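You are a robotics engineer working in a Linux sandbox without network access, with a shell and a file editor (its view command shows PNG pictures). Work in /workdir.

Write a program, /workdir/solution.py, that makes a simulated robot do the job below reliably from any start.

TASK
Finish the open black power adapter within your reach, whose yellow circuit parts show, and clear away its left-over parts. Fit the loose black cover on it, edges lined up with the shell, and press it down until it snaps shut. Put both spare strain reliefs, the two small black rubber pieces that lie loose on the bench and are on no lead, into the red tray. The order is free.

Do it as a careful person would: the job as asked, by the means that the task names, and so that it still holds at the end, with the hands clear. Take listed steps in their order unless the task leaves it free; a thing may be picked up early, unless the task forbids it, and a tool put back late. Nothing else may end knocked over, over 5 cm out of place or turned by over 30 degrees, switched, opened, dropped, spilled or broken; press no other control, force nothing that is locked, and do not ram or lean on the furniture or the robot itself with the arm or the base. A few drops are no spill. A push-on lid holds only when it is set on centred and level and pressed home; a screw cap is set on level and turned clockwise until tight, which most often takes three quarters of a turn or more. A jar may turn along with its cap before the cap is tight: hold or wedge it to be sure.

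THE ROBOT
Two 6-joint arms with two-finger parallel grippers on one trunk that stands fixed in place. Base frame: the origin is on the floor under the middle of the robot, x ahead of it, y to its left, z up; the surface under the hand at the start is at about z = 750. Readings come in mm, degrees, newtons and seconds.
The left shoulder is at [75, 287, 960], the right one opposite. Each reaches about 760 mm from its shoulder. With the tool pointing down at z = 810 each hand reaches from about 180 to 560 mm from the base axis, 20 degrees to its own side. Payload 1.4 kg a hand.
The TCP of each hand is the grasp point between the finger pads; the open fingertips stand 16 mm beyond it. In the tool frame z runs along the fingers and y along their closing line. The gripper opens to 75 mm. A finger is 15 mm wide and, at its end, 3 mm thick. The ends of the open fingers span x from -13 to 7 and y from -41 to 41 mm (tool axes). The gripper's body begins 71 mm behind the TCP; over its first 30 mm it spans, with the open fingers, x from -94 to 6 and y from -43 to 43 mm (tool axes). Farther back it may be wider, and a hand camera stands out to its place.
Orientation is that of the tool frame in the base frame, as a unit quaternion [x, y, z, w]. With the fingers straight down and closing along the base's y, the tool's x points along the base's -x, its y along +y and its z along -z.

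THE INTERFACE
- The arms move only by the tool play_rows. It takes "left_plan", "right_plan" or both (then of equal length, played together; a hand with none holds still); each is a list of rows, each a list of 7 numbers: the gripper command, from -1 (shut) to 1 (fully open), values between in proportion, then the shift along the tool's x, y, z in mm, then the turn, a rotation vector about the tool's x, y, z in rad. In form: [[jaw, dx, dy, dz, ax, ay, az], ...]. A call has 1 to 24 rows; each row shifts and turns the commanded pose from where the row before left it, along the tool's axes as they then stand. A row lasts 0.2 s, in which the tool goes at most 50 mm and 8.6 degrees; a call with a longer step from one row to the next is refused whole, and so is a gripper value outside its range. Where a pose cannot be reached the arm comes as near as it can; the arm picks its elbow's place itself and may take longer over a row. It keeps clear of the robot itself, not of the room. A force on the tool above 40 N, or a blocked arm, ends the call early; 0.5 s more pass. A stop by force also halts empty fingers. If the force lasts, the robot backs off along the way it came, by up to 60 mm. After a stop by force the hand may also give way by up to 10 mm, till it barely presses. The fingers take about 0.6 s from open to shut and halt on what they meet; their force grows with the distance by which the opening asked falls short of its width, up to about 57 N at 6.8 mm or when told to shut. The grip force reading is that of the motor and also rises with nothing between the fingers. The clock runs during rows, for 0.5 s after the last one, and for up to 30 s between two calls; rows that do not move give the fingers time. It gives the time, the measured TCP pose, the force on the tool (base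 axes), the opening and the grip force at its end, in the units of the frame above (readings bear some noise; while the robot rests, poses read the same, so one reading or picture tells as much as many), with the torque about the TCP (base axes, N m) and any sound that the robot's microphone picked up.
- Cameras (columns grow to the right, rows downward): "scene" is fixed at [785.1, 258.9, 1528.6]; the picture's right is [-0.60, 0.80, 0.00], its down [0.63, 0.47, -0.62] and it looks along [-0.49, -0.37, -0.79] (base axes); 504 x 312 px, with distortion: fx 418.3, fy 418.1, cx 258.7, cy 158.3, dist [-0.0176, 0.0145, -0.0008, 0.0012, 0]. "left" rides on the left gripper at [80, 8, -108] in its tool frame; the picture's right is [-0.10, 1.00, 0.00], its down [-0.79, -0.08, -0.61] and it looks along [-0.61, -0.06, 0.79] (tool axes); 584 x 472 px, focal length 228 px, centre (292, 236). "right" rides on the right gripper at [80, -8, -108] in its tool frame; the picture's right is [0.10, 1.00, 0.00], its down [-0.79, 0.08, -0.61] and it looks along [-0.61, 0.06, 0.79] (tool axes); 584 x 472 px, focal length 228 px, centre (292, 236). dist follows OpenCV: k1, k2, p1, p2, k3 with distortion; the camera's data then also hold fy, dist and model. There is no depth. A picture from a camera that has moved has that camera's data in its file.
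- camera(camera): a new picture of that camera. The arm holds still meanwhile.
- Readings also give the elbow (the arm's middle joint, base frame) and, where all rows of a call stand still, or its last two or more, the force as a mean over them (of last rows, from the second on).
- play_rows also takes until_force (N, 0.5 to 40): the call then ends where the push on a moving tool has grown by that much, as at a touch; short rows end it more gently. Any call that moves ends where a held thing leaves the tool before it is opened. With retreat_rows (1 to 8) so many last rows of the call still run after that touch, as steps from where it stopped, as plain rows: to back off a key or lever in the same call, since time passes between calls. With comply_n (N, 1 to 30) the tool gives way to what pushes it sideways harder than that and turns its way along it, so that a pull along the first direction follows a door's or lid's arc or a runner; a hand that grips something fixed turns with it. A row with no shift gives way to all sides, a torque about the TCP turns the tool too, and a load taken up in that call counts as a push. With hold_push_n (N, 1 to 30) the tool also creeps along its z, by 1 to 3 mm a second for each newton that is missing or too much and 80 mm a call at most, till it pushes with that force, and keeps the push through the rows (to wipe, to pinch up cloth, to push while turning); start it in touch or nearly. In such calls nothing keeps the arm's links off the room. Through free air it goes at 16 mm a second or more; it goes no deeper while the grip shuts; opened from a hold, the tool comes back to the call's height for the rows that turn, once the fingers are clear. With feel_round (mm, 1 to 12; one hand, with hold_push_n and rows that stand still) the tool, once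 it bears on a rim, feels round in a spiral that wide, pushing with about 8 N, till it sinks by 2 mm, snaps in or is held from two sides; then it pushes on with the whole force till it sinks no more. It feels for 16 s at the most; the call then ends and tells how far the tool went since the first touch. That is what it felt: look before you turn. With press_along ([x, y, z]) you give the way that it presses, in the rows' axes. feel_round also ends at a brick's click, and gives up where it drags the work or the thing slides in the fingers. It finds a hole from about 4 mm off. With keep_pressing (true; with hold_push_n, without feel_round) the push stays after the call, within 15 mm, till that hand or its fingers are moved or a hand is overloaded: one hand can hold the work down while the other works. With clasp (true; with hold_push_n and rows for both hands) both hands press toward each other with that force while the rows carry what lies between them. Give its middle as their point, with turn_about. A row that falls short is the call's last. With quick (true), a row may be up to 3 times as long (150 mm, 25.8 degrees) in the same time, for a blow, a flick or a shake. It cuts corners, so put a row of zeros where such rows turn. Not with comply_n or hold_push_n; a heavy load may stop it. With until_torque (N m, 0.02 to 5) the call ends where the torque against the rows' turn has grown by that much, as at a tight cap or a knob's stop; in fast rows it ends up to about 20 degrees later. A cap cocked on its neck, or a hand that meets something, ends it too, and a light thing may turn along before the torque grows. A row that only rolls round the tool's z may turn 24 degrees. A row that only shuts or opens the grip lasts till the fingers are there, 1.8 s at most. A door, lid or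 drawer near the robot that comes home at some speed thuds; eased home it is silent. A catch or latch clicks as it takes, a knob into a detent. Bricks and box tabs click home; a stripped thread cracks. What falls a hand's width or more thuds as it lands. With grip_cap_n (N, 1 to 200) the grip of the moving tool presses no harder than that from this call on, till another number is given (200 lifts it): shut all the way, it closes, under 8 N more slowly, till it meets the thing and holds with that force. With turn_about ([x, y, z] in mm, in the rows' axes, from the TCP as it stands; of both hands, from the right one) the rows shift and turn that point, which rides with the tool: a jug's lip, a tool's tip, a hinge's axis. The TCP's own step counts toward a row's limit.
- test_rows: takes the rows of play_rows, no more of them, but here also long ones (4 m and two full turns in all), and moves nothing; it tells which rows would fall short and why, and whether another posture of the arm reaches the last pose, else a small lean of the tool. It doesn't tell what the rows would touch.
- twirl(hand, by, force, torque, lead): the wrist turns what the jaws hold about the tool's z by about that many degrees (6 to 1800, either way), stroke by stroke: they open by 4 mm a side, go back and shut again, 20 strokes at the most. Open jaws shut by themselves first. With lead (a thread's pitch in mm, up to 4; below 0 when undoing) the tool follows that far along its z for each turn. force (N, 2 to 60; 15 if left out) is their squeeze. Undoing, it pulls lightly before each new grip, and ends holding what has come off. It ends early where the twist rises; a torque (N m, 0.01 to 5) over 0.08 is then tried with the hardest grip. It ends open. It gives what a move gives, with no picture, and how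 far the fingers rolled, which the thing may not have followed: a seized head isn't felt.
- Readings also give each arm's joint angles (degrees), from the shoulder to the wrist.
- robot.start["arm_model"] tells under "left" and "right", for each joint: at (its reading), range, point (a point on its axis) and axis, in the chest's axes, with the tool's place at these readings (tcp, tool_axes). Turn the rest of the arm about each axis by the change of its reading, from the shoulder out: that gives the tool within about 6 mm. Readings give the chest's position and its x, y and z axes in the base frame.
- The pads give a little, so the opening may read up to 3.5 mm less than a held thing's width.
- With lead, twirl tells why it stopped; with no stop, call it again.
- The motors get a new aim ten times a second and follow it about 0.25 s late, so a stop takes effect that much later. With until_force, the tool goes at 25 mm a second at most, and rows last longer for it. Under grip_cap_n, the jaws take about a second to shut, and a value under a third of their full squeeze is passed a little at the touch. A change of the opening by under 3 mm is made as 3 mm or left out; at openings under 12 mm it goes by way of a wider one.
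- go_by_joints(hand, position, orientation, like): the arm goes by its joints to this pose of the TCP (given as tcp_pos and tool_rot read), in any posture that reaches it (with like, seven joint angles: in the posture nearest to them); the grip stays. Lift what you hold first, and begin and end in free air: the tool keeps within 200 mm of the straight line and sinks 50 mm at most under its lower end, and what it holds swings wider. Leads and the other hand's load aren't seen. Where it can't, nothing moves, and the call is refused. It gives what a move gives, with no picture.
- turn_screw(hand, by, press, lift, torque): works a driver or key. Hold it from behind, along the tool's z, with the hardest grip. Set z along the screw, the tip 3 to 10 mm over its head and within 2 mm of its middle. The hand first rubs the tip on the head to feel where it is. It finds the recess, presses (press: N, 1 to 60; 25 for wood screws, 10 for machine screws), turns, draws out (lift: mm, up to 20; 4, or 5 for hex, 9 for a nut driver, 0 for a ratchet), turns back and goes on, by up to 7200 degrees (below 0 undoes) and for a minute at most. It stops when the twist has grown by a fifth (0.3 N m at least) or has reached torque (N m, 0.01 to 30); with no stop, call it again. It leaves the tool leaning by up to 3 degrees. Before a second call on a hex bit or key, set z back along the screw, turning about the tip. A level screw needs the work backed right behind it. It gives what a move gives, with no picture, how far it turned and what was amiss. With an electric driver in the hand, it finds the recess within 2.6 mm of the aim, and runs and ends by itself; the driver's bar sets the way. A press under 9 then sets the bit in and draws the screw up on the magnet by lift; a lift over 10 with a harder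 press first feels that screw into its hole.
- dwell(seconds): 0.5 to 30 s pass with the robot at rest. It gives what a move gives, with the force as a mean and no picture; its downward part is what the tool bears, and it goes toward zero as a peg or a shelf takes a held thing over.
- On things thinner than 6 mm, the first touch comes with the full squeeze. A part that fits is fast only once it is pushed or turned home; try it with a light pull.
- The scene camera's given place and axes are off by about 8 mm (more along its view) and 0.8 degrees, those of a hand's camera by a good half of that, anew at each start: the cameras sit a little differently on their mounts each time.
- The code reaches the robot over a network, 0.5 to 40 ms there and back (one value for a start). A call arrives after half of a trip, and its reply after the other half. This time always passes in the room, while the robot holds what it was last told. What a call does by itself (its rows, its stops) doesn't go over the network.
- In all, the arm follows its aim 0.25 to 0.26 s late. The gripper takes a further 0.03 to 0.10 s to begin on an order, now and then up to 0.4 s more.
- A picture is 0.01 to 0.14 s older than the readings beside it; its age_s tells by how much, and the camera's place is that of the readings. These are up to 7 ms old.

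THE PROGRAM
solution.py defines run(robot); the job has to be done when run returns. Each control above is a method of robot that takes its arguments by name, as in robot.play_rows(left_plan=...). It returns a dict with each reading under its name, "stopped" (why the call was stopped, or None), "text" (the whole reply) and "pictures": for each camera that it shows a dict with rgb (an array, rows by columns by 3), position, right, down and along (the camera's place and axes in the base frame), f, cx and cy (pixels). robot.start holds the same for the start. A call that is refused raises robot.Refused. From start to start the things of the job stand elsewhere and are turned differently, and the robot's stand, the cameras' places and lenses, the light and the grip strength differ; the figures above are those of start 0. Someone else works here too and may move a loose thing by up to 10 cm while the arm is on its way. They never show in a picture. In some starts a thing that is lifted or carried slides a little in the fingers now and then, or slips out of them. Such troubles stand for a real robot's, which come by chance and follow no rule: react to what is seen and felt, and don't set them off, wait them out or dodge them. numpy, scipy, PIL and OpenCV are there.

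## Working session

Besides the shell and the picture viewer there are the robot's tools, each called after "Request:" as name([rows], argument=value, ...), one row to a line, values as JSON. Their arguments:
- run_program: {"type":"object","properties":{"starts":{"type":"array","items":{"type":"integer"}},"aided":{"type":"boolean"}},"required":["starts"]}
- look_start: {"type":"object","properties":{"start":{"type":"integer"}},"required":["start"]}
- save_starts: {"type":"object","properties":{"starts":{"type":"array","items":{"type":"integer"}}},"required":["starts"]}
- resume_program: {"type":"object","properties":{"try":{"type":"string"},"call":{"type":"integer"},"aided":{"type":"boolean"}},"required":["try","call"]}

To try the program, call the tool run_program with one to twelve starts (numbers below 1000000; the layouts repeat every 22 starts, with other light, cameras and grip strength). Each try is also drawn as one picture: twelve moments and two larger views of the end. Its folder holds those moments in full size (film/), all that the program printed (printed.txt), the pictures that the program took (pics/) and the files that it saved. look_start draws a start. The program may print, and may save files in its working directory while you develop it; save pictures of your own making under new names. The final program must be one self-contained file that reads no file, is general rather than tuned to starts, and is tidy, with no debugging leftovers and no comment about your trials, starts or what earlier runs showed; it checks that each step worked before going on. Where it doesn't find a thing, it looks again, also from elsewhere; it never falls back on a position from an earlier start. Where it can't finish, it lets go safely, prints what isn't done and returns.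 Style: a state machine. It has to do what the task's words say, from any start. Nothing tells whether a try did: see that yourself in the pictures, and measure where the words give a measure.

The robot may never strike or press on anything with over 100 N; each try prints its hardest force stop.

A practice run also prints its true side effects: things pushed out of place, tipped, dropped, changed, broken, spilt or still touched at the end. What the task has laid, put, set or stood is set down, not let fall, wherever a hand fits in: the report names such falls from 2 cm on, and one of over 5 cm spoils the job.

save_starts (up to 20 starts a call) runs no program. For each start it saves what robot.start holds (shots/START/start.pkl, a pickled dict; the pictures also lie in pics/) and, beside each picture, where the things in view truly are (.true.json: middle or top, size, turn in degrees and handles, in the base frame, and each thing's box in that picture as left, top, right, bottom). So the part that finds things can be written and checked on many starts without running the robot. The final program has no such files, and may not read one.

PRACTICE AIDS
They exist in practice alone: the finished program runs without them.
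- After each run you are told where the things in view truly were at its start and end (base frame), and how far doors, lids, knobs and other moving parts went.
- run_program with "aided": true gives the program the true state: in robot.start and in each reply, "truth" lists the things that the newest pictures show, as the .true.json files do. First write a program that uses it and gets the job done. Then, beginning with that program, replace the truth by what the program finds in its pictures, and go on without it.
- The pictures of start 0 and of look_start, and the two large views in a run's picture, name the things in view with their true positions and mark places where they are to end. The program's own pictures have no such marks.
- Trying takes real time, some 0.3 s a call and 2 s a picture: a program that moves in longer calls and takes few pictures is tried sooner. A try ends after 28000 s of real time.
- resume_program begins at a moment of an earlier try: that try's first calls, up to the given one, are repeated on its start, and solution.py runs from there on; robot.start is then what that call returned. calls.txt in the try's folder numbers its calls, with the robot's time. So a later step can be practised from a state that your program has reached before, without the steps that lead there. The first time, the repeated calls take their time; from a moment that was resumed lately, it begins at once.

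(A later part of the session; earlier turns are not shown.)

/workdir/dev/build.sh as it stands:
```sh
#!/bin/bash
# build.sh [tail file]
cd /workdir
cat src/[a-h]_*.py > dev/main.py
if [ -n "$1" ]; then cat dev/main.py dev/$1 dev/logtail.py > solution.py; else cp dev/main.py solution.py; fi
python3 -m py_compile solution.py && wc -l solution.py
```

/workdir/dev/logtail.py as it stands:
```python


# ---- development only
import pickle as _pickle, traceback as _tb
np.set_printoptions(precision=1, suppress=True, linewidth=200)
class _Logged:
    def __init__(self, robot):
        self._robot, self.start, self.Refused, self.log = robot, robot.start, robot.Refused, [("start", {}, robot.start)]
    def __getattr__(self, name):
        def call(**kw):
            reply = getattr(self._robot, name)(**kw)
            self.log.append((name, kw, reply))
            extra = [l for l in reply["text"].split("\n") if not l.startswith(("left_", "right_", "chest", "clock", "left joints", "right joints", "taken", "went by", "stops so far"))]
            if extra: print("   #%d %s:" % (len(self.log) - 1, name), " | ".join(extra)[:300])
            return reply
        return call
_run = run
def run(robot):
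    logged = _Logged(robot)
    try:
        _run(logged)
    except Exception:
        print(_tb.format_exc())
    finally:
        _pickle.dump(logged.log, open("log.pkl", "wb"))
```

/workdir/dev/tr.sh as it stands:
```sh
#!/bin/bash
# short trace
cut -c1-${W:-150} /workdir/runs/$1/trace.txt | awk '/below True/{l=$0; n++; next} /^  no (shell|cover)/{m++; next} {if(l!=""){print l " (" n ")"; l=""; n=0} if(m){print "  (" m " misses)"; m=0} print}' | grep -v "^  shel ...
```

Request:
resume_program(try="081_start256", call=68, aided=true)

```text
start 256: the program ran to its end; ended at 131 s after 76 calls; force stops 0; side effects: none; picture: runs/092_start256/film.png
truly, at the start (base frame, mm): closed power adapter middle [489.0, -57.0, 772.0], turned -133.0 degrees; spare strain relief middle [292.0, -112.0, 754.0], turned -8.0 degrees; red reject tray middle [656.0, -150.0, 775.0], turned -133.0 degrees; spare strain relief middle [440.0, -171.0, 760.0], turned -17.0 degrees; white rag middle [220.0, -202.0, 762.0], its own corners [[306.0, -182.0, 760.0], [252.0, -208.0, 753.0], [191.0, -297.0, 758.0], [138.0, -111.0, 742.0]], 49% lying open; output lead middle [420.0, 28.0, 756.0]; strain relief middle [435.0, -29.0, 773.0], turned -133.0 degrees; coiled lead middle [471.0, 109.0, 755.0], turned 47.0 degrees; plug lead middle [496.0, 155.0, 752.0]; adapter cover middle [559.0, 7.0, 765.0], turned -135.0 degrees; white rag middle [366.0, -435.0, 764.0], its own corners [[446.0, -399.0, 755.0], [386.0, -423.0, 751.0], [265.0, -494.0, 753.0], [365.0, -313.0, 751.0]], 40% lying open; barrel plug middle [547.0, 189.0, 755.0], turned -135.0 degrees
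truly, at the end (base frame, mm): closed power adapter middle [489.0, -57.0, 772.0], turned -133.0 degrees; spare strain relief middle [292.0, -112.0, 754.0], turned -8.0 degrees; red reject tray middle [656.0, -150.0, 775.0], turned -133.0 degrees; spare strain relief middle [440.0, -171.0, 760.0], turned -17.0 degrees; output wire middle [453.0, -41.0, 776.0]; strain relief middle [435.0, -30.0, 773.0], turned -133.0 degrees; output lead middle [420.0, 28.0, 756.0]; adapter cover middle [554.0, 1.0, 765.0], turned -135.0 degrees; coiled lead middle [471.0, 109.0, 755.0], turned 47.0 degrees; plug lead middle [496.0, 155.0, 752.0]; white rag middle [220.0, -202.0, 762.0], its own corners [[306.0, -182.0, 760.0], [252.0, -208.0, 753.0], [191.0, -297.0, 758.0], [138.0, -111.0, 742.0]], 49% lying open; barrel plug middle [547.0, 189.0, 755.0], turned -135.0 degrees; white rag middle [366.0, -435.0, 764.0], its own corners [[446.0, -399.0, 755.0], [386.0, -423.0, 751.0], [265.0, -494.0, 753.0], [365.0, -313.0, 751.0]], 40% lying open; aluminium profile middle [707.0, -311.0, 770.0], turned -133.0 degrees
calls 77 pictures 7
```

Request:
resume_program(try="081_start256", call=68, aided=true)

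```text
start 256: the program ran to its end; ended at 123 s after 64 calls; force stops 0; side effects: none; picture: runs/093_start256/film.png
truly, at the start (base frame, mm): closed power adapter middle [489.0, -57.0, 772.0], turned -133.0 degrees; spare strain relief middle [292.0, -112.0, 754.0], turned -8.0 degrees; red reject tray middle [656.0, -150.0, 775.0], turned -133.0 degrees; spare strain relief middle [440.0, -171.0, 760.0], turned -17.0 degrees; white rag middle [220.0, -202.0, 762.0], its own corners [[306.0, -182.0, 760.0], [252.0, -208.0, 753.0], [191.0, -297.0, 758.0], [138.0, -111.0, 742.0]], 49% lying open; output lead middle [420.0, 28.0, 756.0]; strain relief middle [435.0, -29.0, 773.0], turned -133.0 degrees; coiled lead middle [471.0, 109.0, 755.0], turned 47.0 degrees; plug lead middle [496.0, 155.0, 752.0]; adapter cover middle [559.0, 7.0, 765.0], turned -135.0 degrees; white rag middle [366.0, -435.0, 764.0], its own corners [[446.0, -399.0, 755.0], [386.0, -423.0, 751.0], [265.0, -494.0, 753.0], [365.0, -313.0, 751.0]], 40% lying open; barrel plug middle [547.0, 189.0, 755.0], turned -135.0 degrees
truly, at the end (base frame, mm): closed power adapter middle [489.0, -57.0, 772.0], turned -133.0 degrees; spare strain relief middle [292.0, -112.0, 754.0], turned -8.0 degrees; red reject tray middle [656.0, -150.0, 775.0], turned -133.0 degrees; spare strain relief middle [440.0, -171.0, 760.0], turned -17.0 degrees; output wire middle [453.0, -41.0, 776.0]; strain relief middle [436.0, -30.0, 773.0], turned -133.0 degrees; output lead middle [420.0, 28.0, 756.0]; adapter cover middle [564.0, -3.0, 765.0], turned -136.0 degrees; coiled lead middle [471.0, 109.0, 755.0], turned 47.0 degrees; plug lead middle [496.0, 155.0, 752.0];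 white rag middle [220.0, -202.0, 762.0], its own corners [[306.0, -182.0, 760.0], [252.0, -208.0, 753.0], [191.0, -297.0, 758.0], [138.0, -111.0, 742.0]], 49% lying open; barrel plug middle [547.0, 189.0, 755.0], turned -135.0 degrees; white rag middle [366.0, -435.0, 764.0], its own corners [[446.0, -399.0, 755.0], [386.0, -423.0, 751.0], [265.0, -494.0, 753.0], [365.0, -313.0, 751.0]], 40% lying open; aluminium profile middle [707.0, -311.0, 770.0], turned -133.0 degrees
calls 65 pictures 7
```

```bash
cd /workdir; for r in 092 093; do W=140 dev/tr.sh $(ls runs | grep ^$r) 70 | grep -v "seeming\|resumed"; done
```

```text
EXP 081_start256 drop(job,44); run_states(job,job.find_adapter,'tuck_wire',most=6)
  dropped [ 6.4 40.1 14.5] yaw -9 tilt 35 | adapter [489.0, -57.0] -133 0
== find_adapter #5
== grip_cover #9
  grip 57.1
== lay_cover_aside #38
  feel True tip z 763.8
== find_adapter #68
== approach_shell #72
  END tuck_wire [ 8.  86.7 -0.5] yaw -2 tilt 0 | adapter [489.0, -57.0] -133 0
calls 77 pictures 7
EXP 081_start256 drop(job,6,3); run_states(job,job.find_adapter,'tuck_wire','check_tray',most=8)
  dropped [-6.  10.8 18.5] yaw 0 tilt 15 | adapter [489.0, -57.0] -133 0
== find_adapter #5
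  (1 misses)
  #9 on shell [ -3.8   6.7  19.5 -14.4  -4.3   1. ] truth [-6.  10.8 18.5] yaw 0 tilt 15 | adapter [489.0, -57.0] -133 0
== check_cover #9
  #10 on shell [ -2.9   7.3  18.7 -14.9  -4.7   0.8] truth [-6.  10.8 18.5] yaw 0 tilt 15 | adapter [489.0, -57.0] -133 0
== grip_cover #10
  grip 57.1
== lay_cover_aside #29
  feel True tip z 763.1
== find_adapter #56
== approach_shell #60
  END tuck_wire [18.  90.6 -0.5] yaw -3 tilt 0 | adapter [489.0, -57.0] -133 0
calls 65 pictures 7
```

```bash
cd /workdir/dev; ./build.sh trace.py; df -h /workdir | tail -1
```

```text
1907 solution.py
/dev/vda        252G   18G   64G  22% /
```

Request:
run_program(starts=[264,265,266,267,268,269,270,271,272,273,274,275], aided=true)

```text
start 264: the program ran to its end; ended at 369 s after 337 calls; force stops 0; side effects: none; picture: runs/094_start264/film.png
truly, at the start (base frame, mm): closed power adapter middle [489.0, 14.0, 772.0], turned -133.0 degrees; spare strain relief middle [321.0, 74.0, 754.0], turned -130.0 degrees; red reject tray middle [573.0, -148.0, 775.0], turned -135.0 degrees; spare strain relief middle [376.0, -85.0, 760.0], turned 163.0 degrees; white rag middle [220.0, -131.0, 762.0], its own corners [[306.0, -111.0, 760.0], [252.0, -137.0, 753.0], [191.0, -226.0, 758.0], [138.0, -41.0, 742.0]], 49% lying open; strain relief middle [435.0, 41.0, 773.0], turned -133.0 degrees; output lead middle [420.0, 99.0, 756.0]; white rag middle [366.0, -364.0, 764.0], its own corners [[446.0, -328.0, 755.0], [387.0, -353.0, 751.0], [265.0, -423.0, 753.0], [365.0, -242.0, 751.0]], 40% lying open; coiled lead middle [471.0, 180.0, 755.0], turned 47.0 degrees; plug lead middle [496.0, 226.0, 752.0]; adapter cover middle [559.0, 78.0, 765.0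], turned -135.0 degrees; barrel plug middle [547.0, 260.0, 755.0], turned -135.0 degrees
truly, at the end (base frame, mm): closed power adapter middle [489.0, 14.0, 772.0], turned -133.0 degrees; spare strain relief middle [572.0, -124.0, 758.0], turned 108.0 degrees; red reject tray middle [613.0, -110.0, 775.0], turned -134.0 degrees; spare strain relief middle [596.0, -131.0, 758.0], turned 106.0 degrees; white rag middle [366.0, -364.0, 764.0], its own corners [[446.0, -328.0, 755.0], [387.0, -353.0, 751.0], [265.0, -423.0, 753.0], [365.0, -242.0, 751.0]], 40% lying open; white rag middle [220.0, -131.0, 762.0], its own corners [[306.0, -111.0, 760.0], [252.0, -137.0, 753.0], [191.0, -226.0, 758.0], [138.0, -41.0, 742.0]], 49% lying open; desk fan middle [449.0, 649.0, 879.0], turned 130.0 degrees; adapter cover middle [489.0, 14.0, 784.0], turned -133.0 degrees; strain relief middle [436.0, 42.0, 773.0], turned -133.0 degrees; plug lead middle [496.0, 226.0, 752.0]; coiled lead middle [471.0, 180.0, 755.0], turned 47.0 degrees; barrel plug middle [547.0, 260.0, 755.0], turned -135.0 degrees
truly, parts that move: desk fan vanes turns from 0 (shut) to 180 (open) degrees: -0 at the start, -0 to -0 on the way, -0 at the end
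calls 338 pictures 41

start 265: the program ran to its end; ended at 1778 s after 1522 calls; force stops 0; side effects: none; picture: runs/094_start265/film.png
truly, at the start (base frame, mm): closed power adapter middle [524.0, -22.0, 772.0], turned -133.0 degrees; spare strain relief middle [417.0, -7.0, 754.0], turned -98.0 degrees; red reject tray middle [634.0, -153.0, 775.0], turned 42.0 degrees; spare strain relief middle [453.0, -84.0, 760.0], turned 22.0 degrees; white rag middle [256.0, -166.0, 762.0], its own corners [[341.0, -146.0, 760.0], [287.0, -172.0, 753.0], [226.0, -262.0, 758.0], [174.0, -76.0, 742.0]], 49% lying open; output lead middle [455.0, 64.0, 756.0]; strain relief middle [471.0, 6.0, 773.0], turned -133.0 degrees; coiled lead middle [506.0, 144.0, 755.0], turned 47.0 degrees; plug lead middle [531.0, 190.0, 752.0]; adapter cover middle [594.0, 43.0, 765.0], turned -135.0 degrees; white rag middle [401.0, -399.0, 764.0], its own corners [[482.0, -363.0, 755.0], [422.0, -388.0, 751.0], [301.0, -458.0, 753.0], [400.0, -277.0, 751.0]], 40% lying open; barrel plug middle [583.0, 224.0, 755.0], turned -135.0 degrees
truly, at the end (base frame, mm): closed power adapter middle [552.0, -53.0, 772.0], turned -141.0 degrees; spare strain relief middle [617.0, -174.0, 758.0], turned -81.0 degrees; red reject tray middle [639.0, -156.0, 775.0], turned 39.0 degrees; spare strain relief middle [597.0, -165.0, 758.0], turned 104.0 degrees; white rag middle [256.0, -166.0, 762.0], its own corners [[341.0, -146.0, 760.0], [287.0, -172.0, 753.0], [226.0, -262.0, 758.0], [174.0, -76.0, 742.0]], 49% lying open; white rag middle [401.0, -399.0, 764.0], its own corners [[482.0, -363.0, 755.0], [422.0, -388.0, 751.0], [301.0, -458.0, 753.0], [400.0,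 -277.0, 751.0]], 40% lying open; output wire middle [512.0, -37.0, 773.0]; strain relief middle [504.0, -17.0, 773.0], turned -147.0 degrees; output lead middle [484.0, 53.0, 761.0]
truly, parts that move: desk fan speed dial turns from 0 (shut) to 120 (open) degrees: 0 at the start, 0 to 0 on the way, 0 at the end; desk fan vanes turns from 0 (shut) to 180 (open) degrees: -0 at the start, -0 to -0 on the way, -0 at the end
Not done: the adapter's cover is not snapped shut.
calls 1523 pictures 142

start 266: the program ran to its end; ended at 383 s after 380 calls; force stops 0; side effects: none; picture: runs/094_start266/film.png
truly, at the start (base frame, mm): closed power adapter middle [489.0, 13.0, 772.0], turned -133.0 degrees; spare strain relief middle [350.0, 16.0, 754.0], turned -160.0 degrees; red reject tray middle [666.0, -82.0, 775.0], turned -133.0 degrees; spare strain relief middle [465.0, -124.0, 760.0], turned -41.0 degrees; white rag middle [220.0, -131.0, 762.0], its own corners [[306.0, -111.0, 760.0], [252.0, -137.0, 753.0], [191.0, -226.0, 758.0], [138.0, -41.0, 742.0]], 49% lying open; output lead middle [420.0, 99.0, 756.0]; strain relief middle [435.0, 41.0, 773.0], turned -133.0 degrees; coiled lead middle [471.0, 180.0, 755.0], turned 47.0 degrees; plug lead middle [496.0, 225.0, 752.0]; white rag middle [366.0, -364.0, 764.0], its own corners [[446.0, -328.0, 755.0], [386.0, -353.0, 751.0], [265.0, -423.0, 753.0], [365.0, -242.0, 751.0]], 40% lying open; adapter cover middle [559.0, 78.0, 765.0], turned -135.0 degrees; barrel plug middle [547.0, 259.0, 755.0], turned -135.0 degrees
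truly, at the end (base frame, mm): closed power adapter middle [494.0, 8.0, 772.0], turned -133.0 degrees; spare strain relief middle [619.0, -158.0, 758.0], turned 105.0 degrees; red reject tray middle [619.0, -119.0, 775.0], turned -136.0 degrees; spare strain relief middle [596.0, -140.0, 758.0], turned -72.0 degrees; white rag middle [366.0, -364.0, 764.0], its own corners [[446.0, -328.0, 755.0], [386.0, -353.0, 751.0], [265.0, -423.0, 753.0], [365.0, -242.0, 751.0]], 40% lying open; white rag middle [220.0, -131.0, 762.0], its own corners [[306.0, -111.0, 760.0], [252.0, -137.0, 753.0], [191.0, -226.0, 758.0], [138.0, -41.0, 742.0]], 49% lying open; adapter cover middle [494.0, 8.0, 784.0], turned -133.0 degrees; strain relief middle [441.0, 36.0, 773.0], turned -136.0 degrees; plug lead middle [496.0, 225.0, 752.0]; coiled lead middle [471.0, 180.0, 755.0], turned 47.0 degrees; output lead middle [424.0, 96.0, 756.0]; barrel plug middle [547.0, 259.0, 755.0], turned -135.0 degrees
truly, parts that move: desk fan vanes turns from 0 (shut) to 180 (open) degrees: -0 at the start, -0 to -0 on the way, -0 at the end; desk fan speed dial turns from 0 (shut) to 120 (open) degrees: 0 at the start, 0 to 0 on the way, 0 at the end
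calls 381 pictures 39

start 267: the program ran to its end; ended at 320 s after 346 calls; force stops 0; side effects: none; picture: runs/094_start267/film.png
truly, at the start (base frame, mm): closed power adapter middle [489.0, 13.0, 772.0], turned -133.0 degrees; spare strain relief middle [321.0, -55.0, 754.0], turned -36.0 degrees; red reject tray middle [559.0, -168.0, 775.0], turned -123.0 degrees; spare strain relief middle [404.0, -131.0, 760.0], turned -51.0 degrees; output lead middle [420.0, 99.0, 756.0]; strain relief middle [435.0, 41.0, 773.0], turned -133.0 degrees; white rag middle [220.0, -131.0, 762.0], its own corners [[306.0, -111.0, 760.0], [252.0, -137.0, 753.0], [191.0, -226.0, 758.0], [138.0, -41.0, 742.0]], 49% lying open; white rag middle [366.0, -364.0, 764.0], its own corners [[446.0, -328.0, 755.0], [386.0, -353.0, 751.0], [265.0, -423.0, 753.0], [365.0, -242.0, 751.0]], 40% lying open; coiled lead middle [471.0, 180.0, 755.0], turned 47.0 degrees; plug lead middle [496.0, 225.0, 752.0]; adapter cover middle [559.0, 78.0, 765.0], turned -135.0 degrees; barrel plug middle [547.0, 259.0, 755.0], turned -135.0 degrees; aluminium profile middle [707.0, -240.0, 770.0], turned -133.0 degrees
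truly, at the end (base frame, mm): closed power adapter middle [487.0, 13.0, 772.0], turned -131.0 degrees; spare strain relief middle [543.0, -195.0, 758.0], turned -76.0 degrees; red reject tray middle [559.0, -168.0, 775.0], turned -123.0 degrees; spare strain relief middle [551.0, -162.0, 758.0], turned -77.0 degrees; white rag middle [366.0, -364.0, 764.0], its own corners [[446.0, -328.0, 755.0], [386.0, -353.0, 751.0], [265.0, -423.0, 753.0], [365.0, -242.0, 751.0]], 40% lying open; white rag middle [220.0, -131.0, 762.0], its own corners [[306.0, -111.0, 760.0], [252.0, -137.0, 753.0], [191.0, -226.0, 758.0], [138.0, -41.0, 742.0]], 49% lying open; adapter cover middle [487.0, 13.0, 784.0], turned -131.0 degrees; strain relief middle [434.0, 40.0, 773.0], turned -135.0 degrees; plug lead middle [496.0, 225.0, 752.0]; coiled lead middle [471.0, 180.0, 755.0], turned 47.0 degrees; barrel plug middle [547.0, 259.0, 755.0], turned -135.0 degrees; output lead middle [420.0, 98.0, 756.0]
truly, parts that move: desk fan vanes turns from 0 (shut) to 180 (open) degrees: -0 at the start, -0 to -0 on the way, -0 at the end; desk fan speed dial turns from 0 (shut) to 120 (open) degrees: 0 at the start, 0 to 0 on the way, 0 at the end
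calls 347 pictures 41

start 268: the program ran to its end; ended at 476 s after 399 calls; force stops 0; side effects: none; picture: runs/094_start268/film.png
truly, at the start (base frame, mm): closed power adapter middle [453.0, 49.0, 772.0], turned -133.0 degrees; spare strain relief middle [330.0, 165.0, 754.0], turned 59.0 degrees; red reject tray middle [560.0, -93.0, 775.0], turned -128.0 degrees; spare strain relief middle [371.0, 11.0, 760.0], turned -83.0 degrees; white rag middle [185.0, -96.0, 762.0], its own corners [[270.0, -76.0, 760.0], [216.0, -102.0, 753.0], [156.0, -191.0, 758.0], [103.0, -5.0, 742.0]], 49% lying open; output lead middle [384.0, 134.0, 756.0]; coiled lead middle [436.0, 215.0, 755.0], turned 47.0 degrees; strain relief middle [400.0, 77.0, 773.0], turned -133.0 degrees; plug lead middle [460.0, 261.0, 752.0]; barrel plug middle [512.0, 295.0, 755.0], turned -135.0 degrees; adapter cover middle [523.0, 113.0, 765.0], turned -135.0 degrees; white rag middle [330.0, -329.0, 764.0], its own corners [[411.0, -293.0, 755.0], [351.0, -317.0, 751.0], [230.0, -387.0, 753.0], [329.0, -207.0, 751.0]], 40% lying open
truly, at the end (base frame, mm): closed power adapter middle [454.0, 49.0, 772.0], turned -133.0 degrees; spare strain relief middle [552.0, -86.0, 758.0], turned -65.0 degrees; red reject tray middle [561.0, -93.0, 775.0], turned -128.0 degrees; spare strain relief middle [540.0, -119.0, 758.0], turned -67.0 degrees; white rag middle [330.0, -329.0, 764.0], its own corners [[411.0, -293.0, 755.0], [351.0, -317.0, 751.0], [230.0, -387.0, 753.0], [329.0, -207.0, 751.0]], 40% lying open; white rag middle [185.0, -96.0, 762.0], its own corners [[270.0, -76.0, 760.0], [216.0, -102.0, 753.0], [156.0, -191.0, 758.0], [103.0, -5.0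, 742.0]], 49% lying open; plug lead middle [460.0, 261.0, 752.0]; coiled lead middle [436.0, 215.0, 755.0], turned 47.0 degrees; barrel plug middle [512.0, 295.0, 755.0], turned -135.0 degrees; adapter cover middle [454.0, 49.0, 784.0], turned -133.0 degrees; strain relief middle [400.0, 77.0, 773.0], turned -132.0 degrees; output lead middle [384.0, 134.0, 756.0]; aluminium profile middle [672.0, -205.0, 770.0], turned -133.0 degrees
truly, parts that move: desk fan vanes turns from 0 (shut) to 180 (open) degrees: -0 at the start, -0 to -0 on the way, -0 at the end
calls 400 pictures 54

start 269: the program ran to its end; ended at 378 s after 362 calls; force stops 0; side effects: none; picture: runs/094_start269/film.png
truly, at the start (base frame, mm): closed power adapter middle [489.0, 13.0, 772.0], turned -133.0 degrees; spare strain relief middle [335.0, 89.0, 754.0], turned 6.0 degrees; red reject tray middle [539.0, -195.0, 775.0], turned -143.0 degrees; spare strain relief middle [477.0, -96.0, 760.0], turned -51.0 degrees; output lead middle [420.0, 99.0, 756.0]; white rag middle [220.0, -131.0, 762.0], its own corners [[306.0, -111.0, 760.0], [252.0, -137.0, 753.0], [191.0, -226.0, 758.0], [138.0, -41.0, 742.0]], 49% lying open; strain relief middle [435.0, 41.0, 773.0], turned -133.0 degrees; coiled lead middle [471.0, 180.0, 755.0], turned 47.0 degrees; plug lead middle [496.0, 225.0, 752.0]; adapter cover middle [559.0, 78.0, 765.0], turned -135.0 degrees; barrel plug middle [547.0, 259.0, 755.0], turned -135.0 degrees; white rag middle [366.0, -364.0, 764.0], its own corners [[446.0, -328.0, 755.0], [386.0, -353.0, 751.0], [265.0, -423.0, 753.0], [365.0, -242.0, 751.0]], 40% lying open
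truly, at the end (base frame, mm): closed power adapter middle [494.0, 10.0, 772.0], turned -133.0 degrees; spare strain relief middle [515.0, -213.0, 758.0], turned -76.0 degrees; red reject tray middle [539.0, -195.0, 775.0], turned -143.0 degrees; spare strain relief middle [476.0, -212.0, 758.0], turned -78.0 degrees; white rag middle [366.0, -364.0, 764.0], its own corners [[446.0, -328.0, 755.0], [386.0, -353.0, 751.0], [265.0, -423.0, 753.0], [365.0, -242.0, 751.0]], 40% lying open; white rag middle [220.0, -131.0, 762.0], its own corners [[306.0, -111.0, 760.0], [252.0, -137.0, 753.0], [191.0, -226.0, 758.0], [138.0, -41.0, 742.0]], 49% lying open; adapter cover middle [494.0, 10.0, 784.0], turned -133.0 degrees; strain relief middle [440.0, 38.0, 773.0], turned -135.0 degrees; plug lead middle [496.0, 225.0, 752.0]; coiled lead middle [471.0, 180.0, 755.0], turned 47.0 degrees; barrel plug middle [547.0, 259.0, 755.0], turned -135.0 degrees; output lead middle [423.0, 97.0, 756.0]
truly, parts that move: desk fan speed dial turns from 0 (shut) to 120 (open) degrees: 0 at the start, 0 to 0 on the way, 0 at the end; desk fan vanes turns from 0 (shut) to 180 (open) degrees: -0 at the start, -0 to -0 on the way, -0 at the end
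calls 363 pictures 41

start 270: the program ran to its end; ended at 528 s after 454 calls; force stops 0; side effects: none; picture: runs/094_start270/film.png
truly, at the start (base frame, mm): closed power adapter middle [489.0, 84.0, 772.0], turned -133.0 degrees; spare strain relief middle [359.0, 197.0, 754.0], turned 35.0 degrees; red reject tray middle [586.0, -67.0, 775.0], turned -144.0 degrees; spare strain relief middle [452.0, -46.0, 760.0], turned -60.0 degrees; white rag middle [220.0, -60.0, 762.0], its own corners [[306.0, -40.0, 760.0], [252.0, -66.0, 753.0], [191.0, -156.0, 758.0], [138.0, 30.0, 742.0]], 49% lying open; output lead middle [420.0, 169.0, 756.0]; strain relief middle [435.0, 112.0, 773.0], turned -133.0 degrees; coiled lead middle [471.0, 250.0, 755.0], turned 47.0 degrees; white rag middle [366.0, -293.0, 764.0], its own corners [[446.0, -257.0, 755.0], [386.0, -282.0, 751.0], [265.0, -352.0, 753.0], [365.0, -171.0, 751.0]], 40% lying open; plug lead middle [496.0, 296.0, 752.0]; adapter cover middle [559.0, 148.0, 765.0], turned -135.0 degrees; barrel plug middle [547.0, 330.0, 755.0], turned -135.0 degrees
truly, at the end (base frame, mm): closed power adapter middle [491.0, 80.0, 772.0], turned -135.0 degrees; spare strain relief middle [552.0, -80.0, 758.0], turned -67.0 degrees; red reject tray middle [591.0, -65.0, 775.0], turned -144.0 degrees; spare strain relief middle [576.0, -80.0, 758.0], turned -156.0 degrees; white rag middle [366.0, -293.0, 764.0], its own corners [[446.0, -257.0, 755.0], [386.0, -282.0, 751.0], [265.0, -352.0, 753.0], [365.0, -171.0, 751.0]], 40% lying open; white rag middle [220.0, -60.0, 762.0], its own corners [[306.0, -40.0, 760.0], [252.0, -66.0, 753.0], [191.0, -156.0, 758.0], [138.0, 30.0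, 742.0]], 49% lying open; plug lead middle [496.0, 296.0, 752.0]; coiled lead middle [471.0, 250.0, 755.0], turned 47.0 degrees; barrel plug middle [547.0, 330.0, 755.0], turned -135.0 degrees; output lead middle [422.0, 168.0, 756.0]; adapter cover middle [491.0, 80.0, 784.0], turned -135.0 degrees; strain relief middle [439.0, 109.0, 773.0], turned -135.0 degrees
truly, parts that move: desk fan vanes turns from 0 (shut) to 180 (open) degrees: -0 at the start, -0 to -0 on the way, -0 at the end
calls 455 pictures 48

start 271: the program ran to its end; ended at 498 s after 464 calls; force stops 0; side effects: none; picture: runs/094_start271/film.png
truly, at the start (base frame, mm): closed power adapter middle [489.0, -57.0, 772.0], turned -133.0 degrees; spare strain relief middle [384.0, 80.0, 754.0], turned 86.0 degrees; red reject tray middle [589.0, -187.0, 775.0], turned -133.0 degrees; spare strain relief middle [387.0, -232.0, 760.0], turned 160.0 degrees; white rag middle [220.0, -202.0, 762.0], its own corners [[306.0, -182.0, 760.0], [252.0, -208.0, 753.0], [191.0, -297.0, 758.0], [138.0, -111.0, 742.0]], 49% lying open; output lead middle [420.0, 28.0, 756.0]; strain relief middle [435.0, -29.0, 773.0], turned -133.0 degrees; coiled lead middle [471.0, 109.0, 755.0], turned 47.0 degrees; plug lead middle [496.0, 155.0, 752.0]; adapter cover middle [559.0, 7.0, 765.0], turned -135.0 degrees; white rag middle [366.0, -435.0, 764.0], its own corners [[446.0, -399.0, 755.0], [387.0, -423.0, 751.0], [265.0, -493.0, 753.0], [365.0, -313.0, 751.0]], 40% lying open; barrel plug middle [547.0, 189.0, 755.0], turned -135.0 degrees
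truly, at the end (base frame, mm): closed power adapter middle [491.0, -59.0, 772.0], turned -133.0 degrees; spare strain relief middle [585.0, -214.0, 758.0], turned 12.0 degrees; red reject tray middle [591.0, -187.0, 775.0], turned -133.0 degrees; spare strain relief middle [551.0, -202.0, 758.0], turned 102.0 degrees; white rag middle [220.0, -202.0, 762.0], its own corners [[306.0, -182.0, 760.0], [252.0, -208.0, 753.0], [191.0, -297.0, 758.0], [138.0, -111.0, 742.0]], 49% lying open; white rag middle [366.0, -435.0, 764.0], its own corners [[446.0, -399.0, 755.0], [387.0, -423.0, 751.0], [265.0, -493.0, 753.0], [365.0, -313.0, 751.0]], 40% lying open; adapter cover middle [491.0, -59.0, 785.0], turned -133.0 degrees; strain relief middle [438.0, -31.0, 773.0], turned -134.0 degrees; output lead middle [421.0, 27.0, 756.0]
truly, parts that move: desk fan vanes turns from 0 (shut) to 180 (open) degrees: -0 at the start, -0 to -0 on the way, -0 at the end; desk fan speed dial turns from 0 (shut) to 120 (open) degrees: 0 at the start, 0 to 0 on the way, 0 at the end
calls 465 pictures 55

start 272: the simulator could not run this start; take another

start 273: the simulator could not run this start; take another

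start 274: the program ran to its end; ended at 575 s after 528 calls; force stops 0; side effects: none; picture: runs/094_start274/film.png
truly, at the start (base frame, mm): closed power adapter middle [489.0, 14.0, 772.0], turned -133.0 degrees; spare strain relief middle [382.0, 109.0, 754.0], turned 171.0 degrees; red reject tray middle [535.0, -168.0, 775.0], turned -134.0 degrees; spare strain relief middle [409.0, -117.0, 760.0], turned -37.0 degrees; white rag middle [220.0, -131.0, 762.0], its own corners [[306.0, -111.0, 760.0], [252.0, -137.0, 753.0], [191.0, -226.0, 758.0], [138.0, -41.0, 742.0]], 49% lying open; white rag middle [366.0, -364.0, 764.0], its own corners [[446.0, -328.0, 755.0], [387.0, -353.0, 751.0], [265.0, -423.0, 753.0], [365.0, -242.0, 751.0]], 40% lying open; strain relief middle [435.0, 41.0, 773.0], turned -133.0 degrees; output lead middle [420.0, 99.0, 756.0]; coiled lead middle [471.0, 180.0, 755.0], turned 47.0 degrees; plug lead middle [496.0, 226.0, 752.0]; adapter cover middle [559.0, 78.0, 765.0], turned -135.0 degrees; barrel plug middle [547.0, 260.0, 755.0], turned -135.0 degrees
truly, at the end (base frame, mm): closed power adapter middle [494.0, 6.0, 772.0], turned -133.0 degrees; spare strain relief middle [510.0, -200.0, 758.0], turned 105.0 degrees; red reject tray middle [535.0, -168.0, 775.0], turned -134.0 degrees; spare strain relief middle [538.0, -169.0, 758.0], turned -72.0 degrees; white rag middle [366.0, -364.0, 764.0], its own corners [[446.0, -328.0, 755.0], [387.0, -353.0, 751.0], [265.0, -423.0, 753.0], [365.0, -242.0, 751.0]], 40% lying open; white rag middle [220.0, -131.0, 762.0], its own corners [[306.0, -111.0, 760.0], [252.0, -137.0, 753.0], [191.0, -226.0, 758.0], [138.0, -41.0, 742.0]], 49%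 lying open; adapter cover middle [494.0, 6.0, 784.0], turned -133.0 degrees; strain relief middle [441.0, 34.0, 773.0], turned -138.0 degrees; plug lead middle [496.0, 226.0, 752.0]; coiled lead middle [471.0, 180.0, 755.0], turned 47.0 degrees; output lead middle [425.0, 95.0, 756.0]; barrel plug middle [547.0, 260.0, 755.0], turned -135.0 degrees
truly, parts that move: desk fan speed dial turns from 0 (shut) to 120 (open) degrees: 0 at the start, 0 to 0 on the way, 0 at the end; desk fan vanes turns from 0 (shut) to 180 (open) degrees: -0 at the start, -0 to -0 on the way, -0 at the end
calls 529 pictures 47

start 275: the program ran to its end; ended at 404 s after 371 calls; force stops 0; side effects: none; picture: runs/094_start275/film.png
truly, at the start (base frame, mm): closed power adapter middle [489.0, 84.0, 772.0], turned -133.0 degrees; spare strain relief middle [290.0, 85.0, 754.0], turned -105.0 degrees; red reject tray middle [573.0, -78.0, 775.0], turned -135.0 degrees; spare strain relief middle [517.0, 6.0, 760.0], turned -67.0 degrees; white rag middle [220.0, -60.0, 762.0], its own corners [[306.0, -40.0, 760.0], [252.0, -66.0, 753.0], [191.0, -156.0, 758.0], [138.0, 30.0, 742.0]], 49% lying open; output lead middle [419.0, 170.0, 756.0]; strain relief middle [435.0, 112.0, 773.0], turned -133.0 degrees; coiled lead middle [471.0, 250.0, 755.0], turned 47.0 degrees; white rag middle [366.0, -293.0, 764.0], its own corners [[446.0, -257.0, 755.0], [387.0, -282.0, 751.0], [265.0, -352.0, 753.0], [365.0, -171.0, 751.0]], 40% lying open; plug lead middle [496.0, 296.0, 752.0]; adapter cover middle [559.0, 149.0, 765.0], turned -135.0 degrees; barrel plug middle [547.0, 330.0, 755.0], turned -135.0 degrees
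truly, at the end (base frame, mm): closed power adapter middle [490.0, 85.0, 772.0], turned -133.0 degrees; spare strain relief middle [528.0, -89.0, 758.0], turned -64.0 degrees; red reject tray middle [573.0, -78.0, 775.0], turned -135.0 degrees; spare strain relief middle [558.0, -98.0, 758.0], turned -68.0 degrees; white rag middle [366.0, -293.0, 764.0], its own corners [[446.0, -257.0, 755.0], [387.0, -282.0, 751.0], [265.0, -352.0, 753.0], [365.0, -171.0, 751.0]], 40% lying open; white rag middle [220.0, -60.0, 762.0], its own corners [[306.0, -40.0, 760.0], [252.0, -66.0, 753.0], [191.0, -156.0, 758.0], [138.0, 30.0, 742.0]], 49% lying open; plug lead middle [496.0, 296.0, 752.0]; coiled lead middle [471.0, 250.0, 755.0], turned 47.0 degrees; barrel plug middle [547.0, 330.0, 755.0], turned -135.0 degrees; output lead middle [420.0, 169.0, 756.0]; adapter cover middle [490.0, 85.0, 784.0], turned -133.0 degrees
truly, parts that move: desk fan vanes turns from 0 (shut) to 180 (open) degrees: -0 at the start, -0 to -0 on the way, -0 at the end
calls 372 pictures 42
```

```bash
cd /workdir; ls; ls runs 2>/dev/null | tail -15; cat dev/tr.sh; wc -l src/*.py
```

```text
__pycache__
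dev
pics
runs
shots
solution.py
src
src_081
start0
view
091_start256
092_start256
093_start256
094_start264
094_start265
094_start266
094_start267
094_start268
094_start269
094_start270
094_start271
094_start272
094_start273
094_start274
094_start275
#!/bin/bash
# short trace
cut -c1-${W:-150} /workdir/runs/$1/trace.txt | awk '/below True/{l=$0; n++; next} /^  no (shell|cover)/{m++; next} {if(l!=""){print l " (" n ")"; l=""; n=0} if(m){print "  (" m " misses)"; m=0} print}' | grep -v "^  shell (\|^  mount" | head -${2:-70}
  177 src/a_base.py
  370 src/b_vision.py
  332 src/c_arm.py
  158 src/d_things.py
  180 src/e_reliefs.py
  567 src/f_job.py
 1784 total
```

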